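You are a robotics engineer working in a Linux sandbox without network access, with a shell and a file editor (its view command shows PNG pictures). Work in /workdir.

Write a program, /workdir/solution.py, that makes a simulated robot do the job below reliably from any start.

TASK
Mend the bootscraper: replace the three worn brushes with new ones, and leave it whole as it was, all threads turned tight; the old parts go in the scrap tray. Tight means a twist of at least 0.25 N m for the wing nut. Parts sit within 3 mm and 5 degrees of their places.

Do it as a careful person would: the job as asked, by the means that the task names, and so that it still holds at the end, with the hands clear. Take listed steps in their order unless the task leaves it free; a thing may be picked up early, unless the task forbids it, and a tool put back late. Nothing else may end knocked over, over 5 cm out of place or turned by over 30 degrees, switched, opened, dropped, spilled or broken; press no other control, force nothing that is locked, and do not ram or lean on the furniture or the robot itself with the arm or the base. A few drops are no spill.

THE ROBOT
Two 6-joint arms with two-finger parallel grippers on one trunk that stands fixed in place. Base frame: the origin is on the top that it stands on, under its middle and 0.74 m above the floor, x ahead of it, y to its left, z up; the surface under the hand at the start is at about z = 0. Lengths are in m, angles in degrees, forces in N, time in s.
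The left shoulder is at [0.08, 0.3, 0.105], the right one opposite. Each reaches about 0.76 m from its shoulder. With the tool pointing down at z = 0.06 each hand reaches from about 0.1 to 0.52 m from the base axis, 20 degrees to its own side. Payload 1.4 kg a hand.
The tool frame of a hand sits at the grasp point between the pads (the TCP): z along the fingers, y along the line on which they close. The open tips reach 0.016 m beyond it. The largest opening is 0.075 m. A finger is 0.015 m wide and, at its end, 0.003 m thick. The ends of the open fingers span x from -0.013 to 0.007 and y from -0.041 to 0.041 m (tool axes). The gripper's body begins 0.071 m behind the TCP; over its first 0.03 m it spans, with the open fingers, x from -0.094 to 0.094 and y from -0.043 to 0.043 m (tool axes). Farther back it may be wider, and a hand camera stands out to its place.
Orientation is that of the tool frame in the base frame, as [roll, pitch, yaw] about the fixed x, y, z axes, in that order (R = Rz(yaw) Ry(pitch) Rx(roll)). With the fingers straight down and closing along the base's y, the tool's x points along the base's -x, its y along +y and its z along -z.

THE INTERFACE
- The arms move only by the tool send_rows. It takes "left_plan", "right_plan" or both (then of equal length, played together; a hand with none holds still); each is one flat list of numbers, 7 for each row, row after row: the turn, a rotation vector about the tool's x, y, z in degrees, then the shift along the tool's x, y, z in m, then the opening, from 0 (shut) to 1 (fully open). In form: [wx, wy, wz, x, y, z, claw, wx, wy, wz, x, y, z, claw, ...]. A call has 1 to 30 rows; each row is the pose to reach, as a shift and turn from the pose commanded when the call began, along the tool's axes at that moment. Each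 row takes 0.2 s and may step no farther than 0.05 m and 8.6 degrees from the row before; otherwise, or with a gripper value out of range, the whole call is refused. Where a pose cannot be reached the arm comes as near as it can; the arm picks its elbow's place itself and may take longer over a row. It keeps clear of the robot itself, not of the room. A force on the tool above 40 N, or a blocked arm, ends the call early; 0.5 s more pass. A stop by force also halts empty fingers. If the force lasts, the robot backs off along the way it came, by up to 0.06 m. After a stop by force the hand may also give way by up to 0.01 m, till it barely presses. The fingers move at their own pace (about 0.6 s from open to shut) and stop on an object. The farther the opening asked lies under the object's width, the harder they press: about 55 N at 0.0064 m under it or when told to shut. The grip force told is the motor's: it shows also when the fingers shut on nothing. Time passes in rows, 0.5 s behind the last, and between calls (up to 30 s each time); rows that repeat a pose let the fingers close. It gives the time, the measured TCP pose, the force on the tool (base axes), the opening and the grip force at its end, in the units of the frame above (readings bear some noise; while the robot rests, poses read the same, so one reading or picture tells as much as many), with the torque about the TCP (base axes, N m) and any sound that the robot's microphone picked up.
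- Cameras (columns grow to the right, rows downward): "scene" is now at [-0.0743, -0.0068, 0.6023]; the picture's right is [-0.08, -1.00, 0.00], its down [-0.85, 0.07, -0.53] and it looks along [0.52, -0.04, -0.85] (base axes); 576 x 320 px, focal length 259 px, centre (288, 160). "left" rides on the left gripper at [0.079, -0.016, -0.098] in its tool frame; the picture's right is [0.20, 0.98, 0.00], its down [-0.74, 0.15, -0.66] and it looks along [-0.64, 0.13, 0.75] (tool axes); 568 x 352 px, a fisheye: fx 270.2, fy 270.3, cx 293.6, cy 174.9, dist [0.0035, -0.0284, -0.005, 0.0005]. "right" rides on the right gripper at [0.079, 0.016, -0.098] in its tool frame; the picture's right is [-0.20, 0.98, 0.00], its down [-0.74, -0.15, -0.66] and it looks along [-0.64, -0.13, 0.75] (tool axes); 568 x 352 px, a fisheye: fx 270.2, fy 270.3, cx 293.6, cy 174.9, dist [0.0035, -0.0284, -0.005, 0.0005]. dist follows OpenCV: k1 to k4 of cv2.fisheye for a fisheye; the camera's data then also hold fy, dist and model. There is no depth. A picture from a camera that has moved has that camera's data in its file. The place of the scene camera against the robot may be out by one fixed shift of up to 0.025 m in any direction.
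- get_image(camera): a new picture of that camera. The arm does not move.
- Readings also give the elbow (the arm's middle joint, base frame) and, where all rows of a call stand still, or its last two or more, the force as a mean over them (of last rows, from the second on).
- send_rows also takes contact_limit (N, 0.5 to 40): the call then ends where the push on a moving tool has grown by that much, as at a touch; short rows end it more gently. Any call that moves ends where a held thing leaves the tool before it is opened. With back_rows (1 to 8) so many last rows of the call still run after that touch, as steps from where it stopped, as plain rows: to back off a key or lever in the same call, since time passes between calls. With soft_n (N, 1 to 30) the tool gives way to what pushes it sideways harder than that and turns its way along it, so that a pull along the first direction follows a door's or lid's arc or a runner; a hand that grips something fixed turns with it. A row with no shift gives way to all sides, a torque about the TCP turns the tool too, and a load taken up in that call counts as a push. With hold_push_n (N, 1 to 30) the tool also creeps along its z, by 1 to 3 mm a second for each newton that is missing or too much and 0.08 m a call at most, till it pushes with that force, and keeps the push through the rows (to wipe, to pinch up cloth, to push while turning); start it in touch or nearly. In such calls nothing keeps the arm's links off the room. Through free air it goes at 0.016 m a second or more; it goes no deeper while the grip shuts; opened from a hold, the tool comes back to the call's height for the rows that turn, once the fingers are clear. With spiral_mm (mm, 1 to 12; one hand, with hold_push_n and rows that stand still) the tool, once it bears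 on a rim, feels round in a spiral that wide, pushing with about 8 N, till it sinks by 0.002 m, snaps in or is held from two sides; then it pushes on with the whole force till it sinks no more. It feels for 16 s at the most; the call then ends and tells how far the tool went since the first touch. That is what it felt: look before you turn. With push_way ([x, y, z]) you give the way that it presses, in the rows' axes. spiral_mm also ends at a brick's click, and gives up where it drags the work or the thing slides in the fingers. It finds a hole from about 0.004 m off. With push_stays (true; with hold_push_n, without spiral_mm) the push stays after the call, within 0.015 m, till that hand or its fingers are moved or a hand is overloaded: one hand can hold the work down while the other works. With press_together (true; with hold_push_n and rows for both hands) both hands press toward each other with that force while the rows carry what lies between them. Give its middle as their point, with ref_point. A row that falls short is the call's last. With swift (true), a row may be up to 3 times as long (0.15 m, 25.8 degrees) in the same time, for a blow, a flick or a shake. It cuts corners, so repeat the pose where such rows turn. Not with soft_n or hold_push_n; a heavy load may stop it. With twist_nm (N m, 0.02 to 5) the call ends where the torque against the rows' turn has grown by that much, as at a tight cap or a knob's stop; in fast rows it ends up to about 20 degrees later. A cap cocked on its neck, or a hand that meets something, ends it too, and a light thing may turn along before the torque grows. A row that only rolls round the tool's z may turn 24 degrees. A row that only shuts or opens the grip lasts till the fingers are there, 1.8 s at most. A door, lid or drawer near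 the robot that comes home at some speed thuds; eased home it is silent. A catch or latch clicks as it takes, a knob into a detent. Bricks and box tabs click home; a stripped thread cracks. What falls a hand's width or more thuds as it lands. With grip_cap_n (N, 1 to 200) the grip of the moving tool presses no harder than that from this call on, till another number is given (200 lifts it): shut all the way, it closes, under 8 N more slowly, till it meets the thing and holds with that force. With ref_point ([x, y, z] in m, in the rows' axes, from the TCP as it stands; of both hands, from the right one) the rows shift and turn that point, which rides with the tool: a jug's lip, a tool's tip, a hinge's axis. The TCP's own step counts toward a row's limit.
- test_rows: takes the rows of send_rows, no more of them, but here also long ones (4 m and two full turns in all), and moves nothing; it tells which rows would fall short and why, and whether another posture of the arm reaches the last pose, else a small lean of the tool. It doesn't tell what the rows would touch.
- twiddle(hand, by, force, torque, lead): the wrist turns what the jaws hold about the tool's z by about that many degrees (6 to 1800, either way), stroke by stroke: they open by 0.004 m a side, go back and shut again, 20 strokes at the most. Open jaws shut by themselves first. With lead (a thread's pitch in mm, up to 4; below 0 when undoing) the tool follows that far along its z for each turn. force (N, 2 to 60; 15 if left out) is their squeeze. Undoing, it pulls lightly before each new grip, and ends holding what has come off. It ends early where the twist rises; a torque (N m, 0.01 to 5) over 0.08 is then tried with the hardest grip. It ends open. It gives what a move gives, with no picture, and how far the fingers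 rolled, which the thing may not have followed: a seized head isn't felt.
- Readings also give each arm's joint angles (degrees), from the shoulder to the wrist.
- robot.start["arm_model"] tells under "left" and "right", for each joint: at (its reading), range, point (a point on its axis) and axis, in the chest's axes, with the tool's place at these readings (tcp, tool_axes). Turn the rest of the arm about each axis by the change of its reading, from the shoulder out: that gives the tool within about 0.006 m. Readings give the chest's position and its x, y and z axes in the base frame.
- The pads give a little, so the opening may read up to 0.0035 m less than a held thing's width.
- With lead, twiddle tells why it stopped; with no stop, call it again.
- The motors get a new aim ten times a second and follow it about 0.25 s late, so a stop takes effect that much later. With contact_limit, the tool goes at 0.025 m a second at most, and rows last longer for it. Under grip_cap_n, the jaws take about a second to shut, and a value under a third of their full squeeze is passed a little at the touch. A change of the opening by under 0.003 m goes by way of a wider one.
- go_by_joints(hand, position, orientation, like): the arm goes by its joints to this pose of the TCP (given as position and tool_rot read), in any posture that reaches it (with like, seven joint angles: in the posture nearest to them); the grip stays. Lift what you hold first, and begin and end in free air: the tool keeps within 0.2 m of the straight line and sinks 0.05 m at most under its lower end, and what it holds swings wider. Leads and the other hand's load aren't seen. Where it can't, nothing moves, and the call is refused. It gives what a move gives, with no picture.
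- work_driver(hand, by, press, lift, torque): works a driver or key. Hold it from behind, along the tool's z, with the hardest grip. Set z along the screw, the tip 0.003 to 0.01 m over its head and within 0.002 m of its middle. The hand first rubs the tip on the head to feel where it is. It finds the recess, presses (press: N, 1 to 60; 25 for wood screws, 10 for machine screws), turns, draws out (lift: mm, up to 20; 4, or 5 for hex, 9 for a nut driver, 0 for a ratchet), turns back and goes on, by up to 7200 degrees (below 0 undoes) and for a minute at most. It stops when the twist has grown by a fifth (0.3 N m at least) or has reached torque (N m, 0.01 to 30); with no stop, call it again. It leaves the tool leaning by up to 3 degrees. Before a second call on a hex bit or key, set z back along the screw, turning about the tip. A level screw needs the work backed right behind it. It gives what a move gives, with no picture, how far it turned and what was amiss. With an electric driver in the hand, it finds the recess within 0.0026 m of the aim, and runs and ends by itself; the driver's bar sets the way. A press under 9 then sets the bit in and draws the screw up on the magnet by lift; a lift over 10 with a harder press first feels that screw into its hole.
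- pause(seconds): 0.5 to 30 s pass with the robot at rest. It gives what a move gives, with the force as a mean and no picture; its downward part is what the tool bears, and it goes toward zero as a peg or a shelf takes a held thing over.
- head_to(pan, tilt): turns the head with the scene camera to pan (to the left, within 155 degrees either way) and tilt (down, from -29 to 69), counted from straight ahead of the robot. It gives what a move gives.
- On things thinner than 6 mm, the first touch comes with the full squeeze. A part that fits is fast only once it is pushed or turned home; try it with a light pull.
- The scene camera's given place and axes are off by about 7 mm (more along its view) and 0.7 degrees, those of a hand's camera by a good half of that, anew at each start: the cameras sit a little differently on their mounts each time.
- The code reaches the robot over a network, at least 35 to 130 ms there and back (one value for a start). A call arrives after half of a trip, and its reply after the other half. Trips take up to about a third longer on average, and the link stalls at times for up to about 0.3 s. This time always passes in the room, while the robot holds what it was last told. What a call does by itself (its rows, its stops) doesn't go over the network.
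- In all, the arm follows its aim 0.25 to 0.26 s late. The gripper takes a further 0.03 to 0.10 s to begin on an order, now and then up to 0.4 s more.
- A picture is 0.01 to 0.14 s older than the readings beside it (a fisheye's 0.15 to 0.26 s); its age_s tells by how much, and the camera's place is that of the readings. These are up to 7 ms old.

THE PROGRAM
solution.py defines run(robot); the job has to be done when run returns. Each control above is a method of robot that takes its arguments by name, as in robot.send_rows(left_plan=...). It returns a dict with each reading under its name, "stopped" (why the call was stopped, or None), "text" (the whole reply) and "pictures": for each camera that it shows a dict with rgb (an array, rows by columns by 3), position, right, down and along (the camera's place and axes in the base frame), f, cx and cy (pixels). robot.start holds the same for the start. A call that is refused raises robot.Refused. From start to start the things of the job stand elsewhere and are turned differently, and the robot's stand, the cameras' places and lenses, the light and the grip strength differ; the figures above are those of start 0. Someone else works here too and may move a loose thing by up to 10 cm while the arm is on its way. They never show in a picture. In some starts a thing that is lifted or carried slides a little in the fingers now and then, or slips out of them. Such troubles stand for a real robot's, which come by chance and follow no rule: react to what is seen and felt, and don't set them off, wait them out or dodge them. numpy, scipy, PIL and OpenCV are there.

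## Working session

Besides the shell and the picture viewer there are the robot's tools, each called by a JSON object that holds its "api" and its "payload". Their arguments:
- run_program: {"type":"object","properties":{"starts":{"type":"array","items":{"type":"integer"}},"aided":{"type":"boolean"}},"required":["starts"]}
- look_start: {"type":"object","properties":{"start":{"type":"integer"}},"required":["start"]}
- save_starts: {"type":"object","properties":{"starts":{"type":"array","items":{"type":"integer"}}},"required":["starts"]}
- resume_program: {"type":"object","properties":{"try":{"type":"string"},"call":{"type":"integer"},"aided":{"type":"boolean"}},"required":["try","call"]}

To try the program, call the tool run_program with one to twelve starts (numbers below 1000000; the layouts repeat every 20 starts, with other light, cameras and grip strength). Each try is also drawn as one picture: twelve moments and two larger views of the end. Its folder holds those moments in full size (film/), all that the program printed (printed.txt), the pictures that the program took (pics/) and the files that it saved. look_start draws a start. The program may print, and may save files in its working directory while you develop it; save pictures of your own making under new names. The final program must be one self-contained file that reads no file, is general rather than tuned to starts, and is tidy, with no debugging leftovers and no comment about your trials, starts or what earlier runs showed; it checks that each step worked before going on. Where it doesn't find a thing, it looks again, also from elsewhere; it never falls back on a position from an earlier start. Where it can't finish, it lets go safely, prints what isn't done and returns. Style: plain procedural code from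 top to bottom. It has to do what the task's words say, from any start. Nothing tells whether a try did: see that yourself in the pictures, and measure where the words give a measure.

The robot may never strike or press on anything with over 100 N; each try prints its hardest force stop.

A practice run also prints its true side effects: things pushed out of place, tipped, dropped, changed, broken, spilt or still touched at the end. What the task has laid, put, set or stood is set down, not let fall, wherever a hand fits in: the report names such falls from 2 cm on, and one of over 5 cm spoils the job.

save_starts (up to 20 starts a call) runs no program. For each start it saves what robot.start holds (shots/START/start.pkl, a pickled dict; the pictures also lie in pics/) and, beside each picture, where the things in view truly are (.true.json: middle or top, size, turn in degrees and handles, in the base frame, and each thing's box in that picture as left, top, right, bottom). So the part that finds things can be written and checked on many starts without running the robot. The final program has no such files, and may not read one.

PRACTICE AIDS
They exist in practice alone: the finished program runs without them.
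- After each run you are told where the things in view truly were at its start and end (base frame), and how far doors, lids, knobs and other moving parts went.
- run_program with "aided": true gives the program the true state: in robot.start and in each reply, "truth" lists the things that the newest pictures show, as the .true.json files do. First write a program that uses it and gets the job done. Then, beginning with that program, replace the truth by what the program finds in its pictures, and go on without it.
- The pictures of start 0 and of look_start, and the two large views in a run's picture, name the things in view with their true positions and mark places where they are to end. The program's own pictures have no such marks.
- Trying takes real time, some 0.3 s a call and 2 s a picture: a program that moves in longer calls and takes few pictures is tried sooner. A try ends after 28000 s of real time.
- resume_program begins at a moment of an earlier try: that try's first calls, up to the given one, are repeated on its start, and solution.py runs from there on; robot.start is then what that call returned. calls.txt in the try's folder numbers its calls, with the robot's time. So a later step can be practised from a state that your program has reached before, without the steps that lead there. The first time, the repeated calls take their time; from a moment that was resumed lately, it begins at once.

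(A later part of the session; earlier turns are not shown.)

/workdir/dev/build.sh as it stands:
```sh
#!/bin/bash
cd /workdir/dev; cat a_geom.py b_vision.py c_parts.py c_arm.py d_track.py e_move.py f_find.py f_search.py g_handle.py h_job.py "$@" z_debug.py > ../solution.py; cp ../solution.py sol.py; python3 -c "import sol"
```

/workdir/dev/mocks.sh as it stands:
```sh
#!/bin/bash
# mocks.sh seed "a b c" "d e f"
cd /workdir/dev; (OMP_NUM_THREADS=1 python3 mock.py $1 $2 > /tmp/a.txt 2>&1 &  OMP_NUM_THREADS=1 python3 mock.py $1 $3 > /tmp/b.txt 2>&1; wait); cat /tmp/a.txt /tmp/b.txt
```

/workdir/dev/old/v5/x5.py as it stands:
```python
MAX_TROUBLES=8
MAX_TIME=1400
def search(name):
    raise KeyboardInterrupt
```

```bash
cd /workdir/dev; cat x5.py; cat a_geom.py b_vision.py c_parts.py c_arm.py d_track.py e_move.py f_find.py f_search.py g_handle.py h_job.py x5.py z_debug.py > sol.py; sed -n 1,200p mock.py | head -150; nproc
```

```text
MAX_TROUBLES=14
MAX_TIME=1900
"""Kinematic dry run of the planning on the saved layouts: mock.py seed start..."""
from replay import *
import sol,os
from scipy.spatial.transform import Rotation as Rot
class Mock:
    class Refused(Exception): pass
    def __init__(s,start): s.start=start; s.t=0; s.q={}; s.cmd={}; s.gap={}; s.tw=0; s.leaf=9; s.h={}
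    def reply(s,stopped=None,**k):
        r=dict(stopped=stopped,time_s=s.t,**k)
        for n,a in S['arms'].items():
            q=s.q.get(n,a["motors"]); T=forward(a,q)[0]; g=s.gap.get(n,.075)
            r.update({n+'_position':T[:3,3],n+'_tool_rot':Rot.from_matrix(T[:3,:3]).as_euler('xyz',degrees=True),n+'_joint angles':np.insert(q,2,0),n+'_finger_gap':g,n+'_gripper_force':50*(a['opening']==0),n+'_ft_force':[0,0,0],n+'_moment':[0,0,.6]})
        return r
    def test_rows(s,**k): return dict(text='every row is in reach')
    def go_by_joints(s,**k): raise s.Refused()
    def pause(s,**k): s.t+=.5; return s.reply()
    def head_to(s,**k): s.t+=1; return s.reply()
    def send_rows(s,left_plan=None,right_plan=None,swift=False,**o):
        n='left' if left_plan else 'right'; a=S['arms'][n]; rows=np.array(left_plan or right_plan).reshape(-1,7); assert len(rows)<=30
        C=s.cmd.get(n,a['read']); q=s.q.get(n,a["motors"]); last=C; aim=q; k=3 if swift else 1
        for r in rows:
            T=C@nudge(np.r_[r[3:6],rad(r[:3])]); d,g=apart(last,T); assert d<=.05*k and g<=8.6*k,(d,g); last=T
            aim,m=inverse(a,T,aim); assert m and min(*(aim-a['range'][:,0]),*(a['range'][:,1]-aim))>0,('limit',aim); s.q2=min(getattr(s,'q2',99),aim[2]); tgt=aim-strain(a,aim)-sag(a,aim); fr=FRICTION+DRAG*(reach(a,T)-.2); q=tgt-np.clip(tgt-q,-fr,fr); s.t+=.2
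            pts=hand_points(s.gap.get(n,.075))
            if a['load']: pts=np.r_[pts,apply(a['load']['seat'],cloud(a['load']['boxes']))]
            E=a['chest']
            for ax,p,an in zip(a['axes'][:2],a['points'][:2],rad(q-a['at'])): E=E@pose(rot(ax*an),p-rot(ax*an)@p)
            s.elbow=min(getattr(s,'elbow',9),wrist_room(a,[tool(a,q=q)])[0])
            P=apply(tool(a,q=q),pts); L=s.L; x0=L['centre'][0]-L['size'][1]/2
            lf=np.max([(x0+.73*P[:,2]-P[:,0])*.81,np.abs(P[:,1]-L['centre'][1])-.21,P[:,2]-.265],0).min(); s.leaf=min(s.leaf,lf)
            cl=clearance([tool(a,q=q)],pts)[0] if sys._getframe(4).f_code.co_name=='travel' else 1
            if cl<.006: log('CLOSE',round(1000*cl),(1000*tool(a,q=q)[:3,3]).round())
            if a['load'] and sys._getframe(4).f_code.co_name=='travel': s.h.setdefault(a['load']['kind'],[]).append(P[:,2].min())
            if lf<.02: log("LEAF",round(1000*lf),(1000*tool(a,q=q)[:3,3]).round())
        s.cmd[n]=last; s.q[n]=q; s.t+=.5; op=rows[-1,6]*.075
        if op==0:
            if a['load']: op=a['load']['width']
            else: op=min((t for t in S['things'].values() if 'width' in t),key=lambda t:norm(apply(place(t['name']),(0,t['middle'],t['height']))-tool(a,q=q)[:3,3]))['width']
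        s.t+=abs(op-s.gap.get(n,.075))*6; s.gap[n]=op
        if 'twist_nm' in o:
            s.tw+=1
            if s.tw%13==0: s.cmd[n]=forward(a,q)[0]; return s.reply('twist')
        return s.reply()
def dry(st,seed,verbose=False):
    T=shot(st); m=Mock(R.start); m.L=[t for t in T if t['name']=='leaflet'][0]; rng=np.random.default_rng(seed*100+st)
    DBG.update(lines=[],moves=[],checks=[],step=0,calls=0,depth=0)
    def survey():
        by=[t for t in T if t['name']=='bootscraper base'][0]['centre'][1]; S['ends']={s:dict(arm=None,given=shift(z=.6),ray=np.array([0,by+s*.59,-.6])) for s in (1,-1)}
        for a in S['arms'].values():
            S['x'][a['index'][:6]]=np.clip(rng.normal(size=6),-2,2)*ARM_SD[:6]*(seed>0); go(a,shift(z=.05)@tool(a)); travel(a,down(.22,.3*a['side'],.16)); go(a,down(.2,.3*a['side'],.11,0,-15)); go_home(a)
        k=0
        for t in T:
            P=shift(*t['centre'][:2])@turn(z=t['yaw'])
            if t['name']=='bootscraper base': enter('base',BASE); put('base',P@turn(z=90),.001,1)
            if t['name']=='scrap tray': enter('tray',TRAY); put('tray',P@turn(z=wrap(t['yaw'],90)-t['yaw']),.001,1)
            if t['name'].startswith('green'): k+=1; enter('new brush %d'%k,NEW_BRUSH); put('new brush %d'%k,P,.001,1)
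        for k,seat in enumerate(SOLE_SEATS): enter('worn brush %d'%(k+1),WORN_BRUSH,'base',seat)
        for side in SIDE: enter(side+' side brush',SIDE_BRUSH,'base',SIDE_SEATS[side]); enter(side+' wing nut',NUT,'base',NUT_SEATS[side])
        find(nearer_arm(place("tray")), "tray", shift(*place("tray")[:3, 3]) @ down(0, 0, 0.03))
    sol.survey=survey; sol.photo=lambda a:None; sol.see=lambda *a:1.; sol.respot=lambda *a:True; sol.check_place=lambda *a:None; sol.check_seat=lambda *a:None; sol.watch_brushes=lambda *a:None; sol.dump=lambda:None; sol.check_load=lambda a:None
    def gauge(a,T):
        seat=a['load']['seat']; gauge_nut(a,T); a['load']['seat']=seat
    sol.gauge_nut=gauge; sol.is_borne=lambda a,g: is_borne(a,g) or True
    if os.environ.get('REDO'):
        def twice():
            assemble(); log('REDO'); take_off_sides()
            for name in hosted('base'): sol.bring(name)
            assemble()
        sol.assemble=twice
    t0=time.time(); sol.run(m); L=DBG['lines']
    sp=[-float(l.split()[6]) for l in L if l.startswith(' travel')]
    print('start',st,'t %.0f cpu %.0f'%(m.t,time.time()-t0),'leaf %.0f elbow %.0f q2 %.0f'%(1000*m.leaf,1000*m.elbow,m.q2),'lack',sorted(sp)[:3],'close',sorted(int(l.split()[1]) for l in L if l.startswith('CLOSE'))[:3],'|',' '.join(l.split()[1][0]+l.split()[2][0]+':'+l.split()[4][0]+l.split()[-2]+('/'+l.split()[-1] if l.split()[-1]!='0' else '') for l in L if l.startswith('GRIP')),' '.join('%s%s(%d,%d)%s'%(l.split()[1][0],l.split()[2][0],*[float(v)/10 for v in l.split('[')[1].split(']')[0].split()],'' if l.endswith('0.02') else '!') for l in L if l.startswith('  PARK')),[l for l in L if l.startswith(('TROUBLE','NOT'))][:3],flush=True)
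    open('/tmp/mock_%d.txt'%st,'w').write('\n'.join(L))
    return draw(st,m.L)
def draw(st,L):
    im=np.full((320,620,3),235,np.uint8); px=lambda P:np.round(np.c_[320-400*P[:,1],300-400*P[:,0]]).astype(np.int32)
    def poly(T,b,c): cv2.polylines(im,[px(apply(T,[(b[0][0],b[0][1],0),(b[1][0],b[0][1],0),(b[1][0],b[1][1],0),(b[0][0],b[1][1],0)]))],True,c,1)
    for b in ROBOT+[box((0,.7),(table_end(1),table_end(-1)),(0,0),0)]: poly(np.eye(4),b,(0,0,0))
    poly(shift(*L['centre'][:2]),box((-.096,.096),(-.21,.21),(0,0),0),(150,150,150))
    for c in DBG['checks']+[(0,0,zlib.compress(state()))]:
        S.update(pickle.loads(zlib.decompress(c[2])))
        for n in hosted(None):
            for b in S['things'][n]['boxes'][:2]: poly(place(n),b,{'n':(0,160,0),'b':(200,0,0),'t':(0,0,200),'w':(0,100,160)}.get(n[0],(160,0,160)))
    for e,f in zip(DBG['moves'],DBG['moves'][1:]):
        if e['load'] and not f['load'] and e['tool'][2,3]<.022: cv2.circle(im,tuple(px(e['tool'][None,:3,3])[0]),3,(0,120,255),-1)
    cv2.putText(im,str(st),(4,16),0,.6,(0,0,0),2); return im
if __name__=='__main__':
    ims=[dry(int(st),int(sys.argv[1])) for st in sys.argv[2:]]
    while len(ims)%3: ims.append(ims[0]*0)
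    cv2.imwrite('/workdir/pics/m.png',np.vstack([np.hstack(ims[i:i+3]) for i in range(0,len(ims),3)]))
2
```

```bash
cd /workdir/dev; cat g_handle.py | sed -n 1,470p
```

```text
# ---------------------------------------------------------------- picking up and setting down

def frame(host):
    return place(host) if host else np.eye(4)


def nearer_arm(T):
    return min(S["arms"].values(), key=lambda arm: reach(arm, T))


def may_work(arm, T, slack=0.0):
    """Whether T is on this arm's side, or not too far across in front of the mast."""
    return arm is nearer_arm(T) or abs(bearing(arm, T)) < 71 + slack and reach(arm, T) < 0.6


def over_base(T):
    return bool(np.all(np.abs(apply(inv(place("base")), T[:3, 3])[:2]) < (0.11, 0.14)))


def ways_round(thing, seats):
    return [seat @ turn(z=yaw) for seat in seats for yaw in range(0, 360, thing["period"])]


def grip_pose(kind, x, yaw, lean):
    """The tool's pose on a part, with the ends of the pads at the part's gripping height."""
    pads = shift(y=kind["middle"]) @ turn(z=yaw) @ down(x, 0, kind["height"] + 0.00006 * abs(lean), 0, lean)
    return pads @ shift(0.001, 0, -0.011)


def way_in(thing, T, G):
    """The poses of a tool that holds a part by G, from the mouth of the part's seat down to T."""
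    pivot = turn(z=180 * (G[0, 0] > 0)) @ shift(0.092, 0.02)
    return [T @ pivot @ shift(x / 1000, y / 1000, z / 1000) @ turn(x=-roll, y=pitch) @ inv(pivot) @ G
            for x, y, z, roll, pitch in thing["way_in"]]


def fits(arm, thing, T, G, on_base, room=0.003):
    """With what ease the hand, holding a part at T by G, reaches into its seat and out; 0 if it lacks reach or room."""
    poses = [T @ G] + on_base * [shift(z=thing["entry"] + 0.008) @ T @ G, *way_in(thing, T, G)[:1]]
    if within_reach(arm, poses) and clearance(poses[:1], hand_points(thing["opening"]))[0] > room:
        return min(ease(arm, poses), 3.3)
    return 0


def can_descend(arm, T):
    return allowed(arm, [shift(z=0.06) @ T, T, shift(y=-0.012 * arm["side"]) @ T])


def choose_grip(name, host, seats):
    """A hand, its pose on the thing and its sideways tilt; if there is one, such that it also reaches a seat."""
    thing, T = S["things"][name], place(name)
    ends = [frame(host) @ seat for seat in seats]
    arms = [arm for arm in S["arms"].values() if may_work(arm, T, 3)]
    if not seats and len(arms) > 1:
        arms = [arm for arm in arms if len(free_spots(thing, [arm])) > 30] or arms
    arms.sort(key=lambda arm: max(reach(arm, end) for end in [T, *ends]))
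    offsets = np.roll(thing["offsets"], -(thing["misses"] // 2))
    grips, risks = [], []
    for lean in thing["leans"] + (() if thing["host"] else (-12, -25)):
        for G in (grip_pose(thing, x, yaw, lean) for x in offsets for yaw in (0, 180)):
            for tilt in (0,) if thing["host"] else (0, 5, -5, 10, -10, 14, -14):
                awkward = abs(tilt) / 5 + 2 * (abs(G[0, 3]) > 0.045) + max(-lean, 0) / 2
                grips.append((G, tilt))
                risks.append(round(100 * intrusion([T @ tilted(G, tilt)], BODY)[0] + awkward))
    for risk in sorted(set(risks)):
        choices = []
        for G, tilt, arm in ((*grips[k], arm) for k in np.flatnonzero(np.equal(risks, risk)) for arm in arms):
            here = fits(arm, thing, T, tilted(G, tilt), over_base(T), 0.003 - abs(tilt) / 5000)
            if here:
                steep = G[2, 2] < -0.92 + 0.06 * (thing["period"] == 360)
                there = max(fits(arm, thing, end, G, host == "base") if steep else 0 for end in ends) if ends else here
                choices.append((-min(here, there) - here / 100, len(choices), arm, G, tilt))
        for _, _, arm, G, tilt in sorted(choices):
            if can_descend(arm, T @ tilted(G, tilt)):
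                return arm, G, tilt
    for arm in S["arms"].values():
        go_home(arm)
    if thing["misses"]:
        lose_track(name)
    raise Trouble("no hand can take hold of the %s" % name)


def tilted(G, tilt):
    return shift(z=0.0004 * abs(tilt)) @ G @ turn(x=tilt)


def take_hold(arm, name, G, tilt):
    """Note that the hand holds this thing. The pads square it up, unless tilted; the rest is as it was measured."""
    thing = S["things"][name]
    off = unnudge(inv(place(name) @ G) @ tool(arm)) * [1, 0, 1, 0, 1, 0]
    thing.update(host=arm["name"], seat=inv(G @ nudge(off)), misses=0, crooked=tilt != 0)
    arm.update({"load": thing, "held gap": arm["gap"]})


def close_on(arm, name, G, width, play=0.004, force=200, step=0.015, press=0.0):
    """Bring the open fingers to their pose on a part, and close them on it."""
    note_truth(name)  #D
    goal = place(name) @ G
    if not go(arm, goal, step=step, press=press) and apart(tool(arm), goal)[0] > 0.004:
        go(arm, goal, press=press)
    x, y, z = (tool(arm) - goal)[:3, 3]
    if norm([x, y, max(z, 0)]) > 0.002 + play:
        raise Trouble("the fingers did not get down beside the %s" % name)
    grip(arm, 0, force)
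    if not holds(arm, width - 0.001, play):
        raise Trouble("the fingers did not close on the %s" % name)


def pick_up(arm, name, G, tilt):
    thing, T = S["things"][name], place(name)
    host, seat, grasp, entry = thing["host"], thing["seat"], tilted(G, tilt), thing["entry"] * over_base(T)
    opening = next((wide for wide in (OPEN, 0.062) if clearance([T @ grasp], hand_points(wide))[0] > 0.008), 0)
    find(arm, host or name, T @ grasp, OPEN)
    travel(arm, shift(z=thing["hover"]) @ place(name) @ grasp, max(opening, thing["opening"]))
    if host or thing["marks"]:
        check_place(arm, host or name)
    close_on(arm, name, grasp, thing["width"])
    take_hold(arm, name, G, tilt)
    note_truth(name)  #D
    lift(arm, entry)
    if thing["kind"] == "side brush" and host:
        held = thing["seat"]
        photo(arm)
        if apart(held, thing["seat"])[0] > 0.01:
            set_down(arm, host, seat, False)
            raise Trouble("the %s slid in the fingers" % name)
    if doorway(arm, tool(arm)) is not None:
        go(arm, doorway(arm, tool(arm)))
    note_truth(name)  #D


def doorway(arm, T):
    """If the load is hemmed in above T, as between the studs: the pose a step nearer where it is free."""
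    nearer = T @ shift(y=-0.04 * np.sign(T[0, 1]))
    room = clearance([shift(z=0.02) @ P for P in (T, nearer)], bulk(arm, arm["gap"]))
    return nearer if room[0] < 0.01 < room[1] else None


def lift(arm, entry):
    above = shift(z=entry + 0.015) @ tool(arm)
    go(arm, above, step=0.012)
    if tool(arm)[2, 3] < above[2, 3] - 0.012:
        name = arm["load"]["name"]
        go(arm, tool(arm))
        lose_track(name)
        raise Trouble("the %s does not come up" % name)


def free_spots(kind, arms, reserved=(), ample=0.05, cramped=False):
    """Poses on the table with room for a thing, best first: off to one hand's side, or handy for both."""
    farthest, least = (0.48, 0.01) if cramped else (0.42, 0.022)
    places = [shift(x, y) @ turn(z=yaw) for x in np.arange(0.02, 0.45, 0.02) for y in np.arange(-0.7, 0.71, 0.02)
             if all(0.18 < reach(arm, shift(x, y)) < farthest and may_work(arm, shift(x, y))
                    and not snagged(arm, shift(x, y, 0.03)) for arm in arms)
             for yaw in (0, 45, 90, 135)]
    room = clearance(places, cloud(kind["boxes"], 0.025), [*reserved, (place("base"), LEAFLET)])
    cost = -4 * np.minimum(room, ample)
    for k, T in enumerate(places):
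        far, (x, y) = max(reach(arm, T) for arm in arms), T[:2, 3]
        if len(arms) > 1:
            cost[k] += far + abs(T[0, 0]) / 20 - min(x, 0.16)
        else:
            edges = 0.12 - x, 0.2 - abs(y), abs(y) + 0.14 - abs(table_end(arms[0]["side"]))
            cost[k] += 0.4 * abs(far - 0.27) + 0.5 * np.maximum(edges, 0).sum()
    return [places[k] for k in np.argsort(cost) if room[k] > least]


def parking(arm, relay):
    """Where to put the held thing for now. Room is kept for fallen parts, handovers and the side brushes."""
    thing, both = arm["load"], list(S["arms"].values())
    reserved = [(shift(*place(name)[:2, 3]), [box((-0.13, 0.13), (-0.13, 0.13), (0, 0.04), DARK)])
                for name in loose_parts() if S["things"][name]["askew"]]
    if not relay:
        reserved += [(T, [box((-0.1, 0.1), (-0.032, 0.032), (0, 0.04), DARK)]) for T in free_spots(NEW_BRUSH, both)[:1]]
        for name in hosted("base") if thing["kind"] == "nut" else []:
            if name.endswith("side brush"):
                best = free_spots(SIDE_BRUSH, [nearer_arm(place(name))], reserved)[:1]
                reserved += [(T, SIDE_BRUSH["boxes"]) for T in best]
    users, G = both if relay else [arm], inv(thing["seat"])
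    for arms, kept, room in (users, reserved, 0.02), (users, reserved, 0.008), (users, [], 0.008), ([arm], [], 0.003):
        for T in free_spots(thing, arms, kept, cramped=room < 0.005)[:200]:
            for way in T, T @ turn(z=180):
                if fits(arm, thing, way, G, False, room) and can_descend(arm, way @ G):
                    log("  PARK", thing["name"], (1000 * way[:2, 3]).round(), "room", room)  #D
                    return way
    raise Missing("there is no room on the table for the %s" % thing["name"])


def gauge_nut(arm, T):
    """Touch the side brush with the held nut, a little way from T, to learn how low it hangs in the fingers.

    One that hangs lower than it seemed to lie is also farther along the camera's line of sight."""
    touch = place("base") @ shift(-0.035, 0, -THREAD) @ inv(place("base")) @ T @ inv(arm["load"]["seat"])
    go(arm, shift(z=0.03) @ touch, shift(z=0.01) @ touch, step=0.012)
    note_truth(arm["load"]["name"])  #D
    go(arm, shift(z=-0.005) @ touch, step=0.005, press=1)
    lower = tool(arm)[2, 3] - touch[2, 3]
    log("  gauged %.1f" % (1000 * lower))  #D
    arm["load"]["seat"] = shift(-0.7 * lower, 0, 1.1 * lower) @ arm["load"]["seat"]
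    go(arm, shift(z=0.027) @ tool(arm), shift(z=0.02) @ T @ inv(arm["load"]["seat"]), step=0.012)


def is_borne(arm, goal):
    """Whether the thread bears the held nut at goal. One that has slid off beside its stud sinks on."""
    go(arm, shift(z=-0.007) @ goal, step=0.005, press=1)
    log("  borne %.1f" % (1000 * (tool(arm)[2, 3] - goal[2, 3])))  #D
    return tool(arm)[2, 3] > goal[2, 3] - 0.0045


def feel_way(arm, places, entry, depth):
    """Lower the held part to this depth under the mouth of each of these places. Returns the first that lets it in.

    It is in if it sinks by most of that depth, counted from the mouth or from where it has come down on the rim."""
    rim = entry
    for T in places:
        goal = T @ inv(arm["load"]["seat"])
        go(arm, shift(z=entry + 0.005) @ goal, step=0.008)
        note_truth(arm["load"]["name"])  #D
        go(arm, shift(z=entry - depth) @ goal, step=max(depth / 3, 0.005), press=1)
        log("  sunk %.1f" % (1000 * (goal[2, 3] + entry - tool(arm)[2, 3])))  #D
        height = tool(arm)[2, 3] - goal[2, 3]
        sunk = min(rim, entry + 0.005) - height > max(0.65 * depth, depth - 0.008)
        if sunk and (arm["load"]["kind"] != "nut" or is_borne(arm, goal)):
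            return T
        rim = max(rim, height)
        go(arm, shift(z=entry + 0.012) @ goal)
    return None


def feed_in(arm, T):
    """Feel the held part onto its stud, or slide it along its guides. Returns where it went in, or None."""
    thing, G = arm["load"], inv(arm["load"]["seat"])
    if thing["way_in"]:
        go(arm, *way_in(thing, T, G), step=0.006)
    if thing["tries"]:
        facing = turn(z=heading(T @ G @ turn(y=180)))
        places = [shift(*apply(facing, (x / 1000, y / 1000, 0))) @ T for x, y in thing["tries"]]
        found = feel_way(arm, places, thing["entry"], min(thing["entry"], 0.012))
        if found is None:
            return None
        T = blend(T, found, 0.7)
    if thing["kind"] == "side brush":
        return feel_way(arm, [T @ shift(y=-mm / 1000) @ turn(z=yaw) for mm, yaw in PAST_RAIL], RAIL, 0.012)
    return T


def approach(arm, host, seat):
    """Carry the held thing to just above its seat, and measure both anew."""
    thing = arm["load"]
    entry = thing["entry"] * (host == "base")
    if host:
        find(arm, host, shift(z=entry) @ frame(host) @ seat @ inv(thing["seat"]))
    above = shift(z=entry + 0.018 if entry else 0.045) @ frame(host) @ seat
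    door = doorway(arm, above @ inv(thing["seat"]))
    travel(arm, above @ inv(thing["seat"]) if door is None else door)
    if host == "base":
        check_place(arm, host)
    elif not host and watch_brushes(photo(arm)):
        raise Trouble("a brush has been moved near the spot for the %s" % thing["name"])
    if door is not None:
        go(arm, shift(z=entry + 0.018) @ frame(host) @ seat @ inv(thing["seat"]), step=0.012)
    if host and thing["kind"] == "nut":
        gauge_nut(arm, frame(host) @ seat)


def set_down(arm, host, seat, afresh=True):
    """Lower the held thing onto the table or into its seat till it bears there, and let go."""
    thing = arm["load"]
    if afresh:
        approach(arm, host, seat)
    T, G, entry = frame(host) @ seat, inv(thing["seat"]), thing["entry"] * (host == "base")
    note_truth(thing["name"])  #D
    if host == "tray":
        found = feel_way(arm, [T @ shift(x) for x in (0, -0.013, 0.013)], 0.031, 0.031)
    else:
        found = feed_in(arm, T) if host and afresh else T
    if found is not None or not entry:
        T = T if found is None else found
        go(arm, T @ G, step=0.005, press=4)
    note_truth(thing["name"])  #D
    log("  short %.1f" % (1000 * (tool(arm)[2, 3] - (T @ G)[2, 3])))  #D
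    if thing["slides"] and tool(arm)[2, 3] > (T @ G)[2, 3] + 0.003:
        photo(arm)
    leeway = {"base": 0.007 if thing["tries"] else 0.005, "tray": 0.022, None: 0.012 + 0.005 * thing["misses"]}
    if place(thing["name"])[2, 3] > T[2, 3] + leeway[host]:
        thing["misses"] += 1
        if not host:
            arm["snags"].append(T @ G)
        go(arm, shift(z=entry + 0.025 if entry else 0.055) @ T @ G, step=0.012)
        raise Trouble("the %s did not go down into its place" % thing["name"])
    let_go(arm)
    if host:
        thing.update(host=host, seat=seat)
    note_truth(thing["name"])  #D
    go(arm, shift(z=thing["hover"]) @ tool(arm), step=0.015)
    if entry and thing["slides"]:
        check_seat(arm, thing["name"])
    elif not host and thing["sharp"]:
        check_place(arm, thing["name"])
    note_truth(thing["name"])  #D


def check_seat(arm, name):
    """Make sure that a brush has stayed down and straight in its seat. A mere doubt counts twice at the most."""
    thing, pic = S["things"][name], photo(arm)
    see(pic, "base", 0.75)
    for sideways, roll in (0.003, 0.04), (0.006, 0.15):
        T, share = measure(pic, name, np.r_[0.003, sideways, 0.005, roll, 0.04, 0.03])
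        if share > 0.72:
            distance, degrees = apart(T, place(name))
            if distance < 0.008 and degrees < 5 and apply(T - place(name), corners_of(thing))[:, 2].max() < 0.0055:
                return
            thing["seat"] = inv(place("base")) @ T
            raise Trouble("the %s sits askew" % name)
    thing["alarms"] = (thing["alarms"] + 1) % 3
    if thing["alarms"]:
        lose_track(name)
        raise Trouble("the %s does not show in its seat" % name)


def let_go(arm):
    """Stop pressing, then open the fingers a little."""
    thing, arm["load"] = arm["load"], None
    put(thing["name"], flat(place(thing["name"])), 0.003, 3)
    go(arm, shift(z=0.0005) @ tool(arm))
    grip(arm, thing["width"] + 0.012)


def wing_grip(roll, way):
    """The tool's pose on a nut's wing tips, this far round from its top; way 1 has the camera on the outside."""
    return shift(z=0.014) @ turn(x=roll) @ grip_pose(dict(middle=0, height=-0.003), 0, -90 * way * np.sign(roll), 0)


def other_grips(thing):
    """Poses of the tool on a part that lies any side up, and the width there; those nearest to its top come first."""
    for roll in 0, 90, -90, 180:
        y, z = apply(turn(x=-roll), corners_of(thing))[:, 1:].T
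        y = y[z > z.max() - 0.015]
        face = dict(middle=(y.min() + y.max()) / 2, height=z.max() - 0.011)
        for lean, x in ((lean, x) for lean in (0, 15, 30, -20) for x in np.array([0, 0.3, -0.3]) * size_of(thing)[2]):
            for yaw in 0, 180:
                yield turn(x=roll) @ grip_pose(face, x, yaw, lean), np.ptp(y)
        if thing["kind"] == "nut" and not roll:
            yield from ((wing_grip(side * degrees, way), 0.04) for degrees in (60, 68, 45, 95, 80, 110, 125, 15)
                        for side in (1, -1) for way in (1, -1))


def pick_up_askew(name):
    """Take hold of a part that lies askew, wherever the hand finds room; after misses, in other ways."""
    thing, T = S["things"][name], place(name)
    arms = sorted(S["arms"].values(), key=lambda arm: reach(arm, T))
    grips = [(G, width, tilt) for tilt in (0, 15, -15, 30, -30) for G, width in other_grips(thing)]
    if thing["misses"] > 1:
        np.random.default_rng(thing["misses"]).shuffle(grips)
    for G, width, tilt in grips:
        poses = [shift(z=rise) @ T @ G @ turn(x=tilt) for rise in np.arange(0, 0.009, 0.001)]
        for opening in (min(width + 0.024, OPEN), min(width + 0.012, OPEN)) if poses[0][2, 2] < -0.5 else ():
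            free = ((clearance(poses, hand_points(opening, 0.02), TABLE_TOP) > -0.001)
                    & (clearance(poses, hand_points(opening, 0), TABLE_TOP) > 0.003)
                    & (clearance(poses, BODY, TABLE_TOP) > 0.012))
            grasp = poses[free.argmax()]
            for arm in arms if free.any() else ():
                if has_access(arm, grasp):
                    log("GRIP askew", name, arm["name"], "tool tilt %.0f on part %.0f" % (180 - tilt_of(grasp), 180 - tilt_of(G)), "opening %.0f" % (1000 * opening), "rise", free.argmax(), tilt)  #D
                    travel(arm, grasp @ shift(z=-0.04), opening)
                    close_on(arm, name, inv(T) @ grasp, width, 0.011, 14 if thing["kind"] == "nut" else 200, 0.005, 1)
                    return take_hold(arm, name, G, tilt)
    make_room(name)
    raise Trouble("the %s was hemmed in" % name)


def make_room(name):
    """Move the nearest neighbour of a part away from it. One that seems to lie askew is looked at afresh instead."""
    near = {other: apart(place(other), place(name))[0] for other in loose_parts() if other != name}
    if over_base(place(name)) or min(near.values(), default=1) > 0.22:
        raise Missing("no hand can take hold of the %s where it lies" % name)
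    for other in sorted(near, key=near.get):
        if near[other] > 0.22:
            break
        if not S["things"][other]["askew"]:
            return bring(other)
        lose_track(other)
        search(other)


def has_access(arm, T):
    """Whether the hand gets to T and away again, along its fingers as well as upwards."""
    poses = [shift(z=0.04) @ T @ shift(z=-0.04), T @ shift(z=-0.04), T, shift(z=0.04) @ T]
    return not intrusion([T], BODY)[0] and within_reach(arm, poses) and allowed(arm, poses) and way_to(arm, poses[1])


def stand_up(arm):
    """Put the held part on the table as nearly upright as the hand can turn it, and let it settle.

    A nut that would fall back is laid flat instead, where the hand has room to take it by the wing tips."""
    thing, opening = arm["load"], min(arm["gap"] + 0.012, OPEN)
    places = free_spots(thing, [arm], (), 0.1)[:300] + free_spots(thing, [arm], cramped=True)[:50]
    places = np.reshape([T @ turn(z=yaw) for T in places for yaw in (0, 180)], (-1, 4, 4))
    points, nut = hand_points(opening), thing["kind"] == "nut"
    for roll in sorted([*range(-30, 31, 5), 90, -90] if nut else range(-180, 180, 5), key=abs):
        lie = shift(z=-apply(turn(x=roll), corners_of(thing))[:, 2].min()) @ turn(x=roll)
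        grasp = lie @ inv(thing["seat"])
        if grasp[2, 2] > -0.3 or apply(grasp, points)[:, 2].min() < 0.001 or apply(grasp, BODY)[:, 2].min() < 0.015:
            continue
        grasps = [grasp] + [turn(z=yaw) @ lie @ wing_grip(-60 * np.sign(roll), 1)
                            for yaw in (-20, 20) if nut and abs(roll) == 90]
        room = np.min([clearance(places @ G, np.r_[points, points - [0, 0, 0.04]]) for G in grasps], 0)
        both_ways = np.minimum(room.reshape(-1, 2).min(1), 0.015).repeat(2)
        for k in np.argsort(-both_ways - np.minimum(room, 0.03), kind="stable"):
            T, out = places[k] @ grasp, rad(bearing(arm, places[k]))
            if (room[k] > 0.008 and abs(T[:2, 2] @ [np.cos(out), np.sin(out)]) < 0.4
                    and within_reach(arm, places[k] @ grasps) and all(has_access(arm, G) for G in places[k] @ grasps)):
                log("STAND UP", thing["name"], "roll", roll, "tool tilt %.0f" % (180 - tilt_of(T)), (1000 * T[:3, 3]).round(), "room %.0f" % (1000 * room[k]))  #D
                travel(arm, shift(z=0.03) @ T)
                go(arm, T, step=0.006, press=1)
                note_truth(thing["name"])  #D
                lose_track(thing["name"])
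                go(arm, tool(arm))
                grip(arm, opening)
                update(S["robot"].pause(seconds=1.5))
                go(arm, T @ shift(z=-0.015), step=0.003)
                return go(arm, T @ shift(z=-0.04), shift(z=0.04) @ T @ shift(z=-0.04), step=0.015)
    raise Missing("there is no room on the table for the %s" % thing["name"])


def bring(name, host=None, seats=()):
    """Carry a part to one of these seats, or to a free spot.

    It goes by way of the table if no hand reaches both ends, or to be taken anew if it may be crooked in the hand."""
    thing = S["things"][name]
    seats = ways_round(thing, seats)
    for attempt in range(16):
        try:
            if thing["lost"]:
                search(name)
            if thing["host"] not in SIDE:
                pick_up_askew(name) if thing["askew"] else pick_up(*choose_grip_logged(name, host, seats))
            arm = S["arms"][thing["host"]]
            if thing["askew"]:
                stand_up(arm)
                continue
            crooked = thing["crooked"] and host == "base" and attempt < 8
            for seat in seats if thing["misses"] < 2 and not crooked else ():
                if fits(arm, thing, frame(host) @ seat, inv(thing["seat"]), host == "base"):
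                    return set_down(arm, host, seat)
            set_down(arm, None, parking(arm, bool(seats) and not thing["misses"]))
            if not seats:
                return None
        except Trouble as trouble:
            if thing["host"] not in SIDE:
                thing["misses"] += 1
                if thing["askew"] or thing["misses"] > 3:
                    lose_track(name)
            recover(trouble)
    raise Missing("the %s could not be brought to its place" % name)


def choose_grip_logged(name, host, seats):
    arm, G, tilt = choose_grip(name, host, seats)
    log("GRIP", name, arm["name"], G[:3, 3].round(3), "lean %.0f" % np.degrees(np.arccos(-G[2, 2])), tilt)  #D
    return arm, name, G, tilt


def recover(trouble):
    """Free an empty hand that is down among the things."""
    print("Trying again:", trouble)
    log("TROUBLE", trouble)  #D
    doubt("base", 0.002, 0.7)
```

```bash
cd /workdir/dev; time ./mocks.sh 1 "3 13 7" "4 12 0" 2>&1 | cut -c1-520
```

```text
Done: the new brushes are in, both wing nuts are tight, and the worn brushes are in the tray.
start 3 t 618 cpu 49 leaf 45 elbow 17 q2 34 lack [-1.0, -0.0, -0.0] close [3, 4, 5] | rs:l15 ls:l15 wb:l10 wb:r10 wb:l20 wb:l10 nb:l10 nb:l10 nb:l10/-10 nb:l10 ls:l15 rs:l15 rw:l10 lw:l10 rw(20,18) rs(24,50) lw(4,58) ls(20,68) wb(18,0) nb(18,0) []
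Done: the new brushes are in, both wing nuts are tight, and the worn brushes are in the tray.
start 13 t 652 cpu 51 leaf 31 elbow 18 q2 38 lack [-0.0, -0.0, -0.0] close [5] | rs:r15 ls:l25 wb:r10 wb:r10 wb:r10 nb:l10 nb:r10 nb:l10 nb:r10 nb:l30/-5 nb:r10 ls:l25 rs:r15 rw:r10 lw:r15 rw(30,-60) rs(18,-54) lw(12,-12) ls(32,34) nb(18,4) nb(18,4) nb(18,4) []
Done: the new brushes are in, both wing nuts are tight, and the worn brushes are in the tray.
start 7 t 587 cpu 45 leaf 36 elbow 2 q2 41 lack [-0.0, -0.0, -0.0] close [] | rs:r15 ls:l15 wb:r10 wb:r10 wb:r10 nb:r20 nb:l10 nb:l10 ls:l15 rs:r15 rw:r10 lw:l10 rw(16,-46) rs(12,-56) lw(28,34) ls(28,46) []
Done: the new brushes are in, both wing nuts are tight, and the worn brushes are in the tray.
start 4 t 628 cpu 48 leaf 20 elbow 41 q2 40 lack [-0.0, -0.0, -0.0] close [] | rs:l15 ls:l15 wb:r10 wb:r20 wb:l10 wb:r10 nb:l10 nb:l10 nb:l10/-5 nb:r10 ls:l15 rs:l15 rw:r15 lw:l10 rw(20,-18) rs(12,56) lw(20,18) ls(36,54) wb(18,0) nb(18,0) []
Done: the new brushes are in, both wing nuts are tight, and the worn brushes are in the tray.
start 12 t 601 cpu 42 leaf 43 elbow 27 q2 41 lack [-0.0, -0.0, -0.0] close [] | rs:l15 ls:l15 wb:r10 wb:r20 wb:l10 wb:r10 nb:l10 nb:l10 nb:l10 ls:l15 rs:l15 rw:r15 lw:l10 rw(20,-18) rs(12,56) lw(30,30) ls(34,58) wb(18,0) []
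Done: the new brushes are in, both wing nuts are tight, and the worn brushes are in the tray.
start 0 t 616 cpu 52 leaf 36 elbow 4 q2 41 lack [-0.0, -0.0, -0.0] close [5] | rs:r15 ls:r15 wb:r10 wb:r10 wb:r10 nb:l10 nb:r10 nb:l10 nb:r10 nb:l20 ls:r15 rs:r15 rw:r10 lw:r15 rw(30,-60) rs(18,-54) lw(22,-20) ls(6,-56) nb(18,0) nb(18,0) []
real	2m25.004s
user	4m43.587s
sys	0m0.954s
```

```bash
cd /workdir/dev; ./build.sh x5.py
```

```text
(no output)
```

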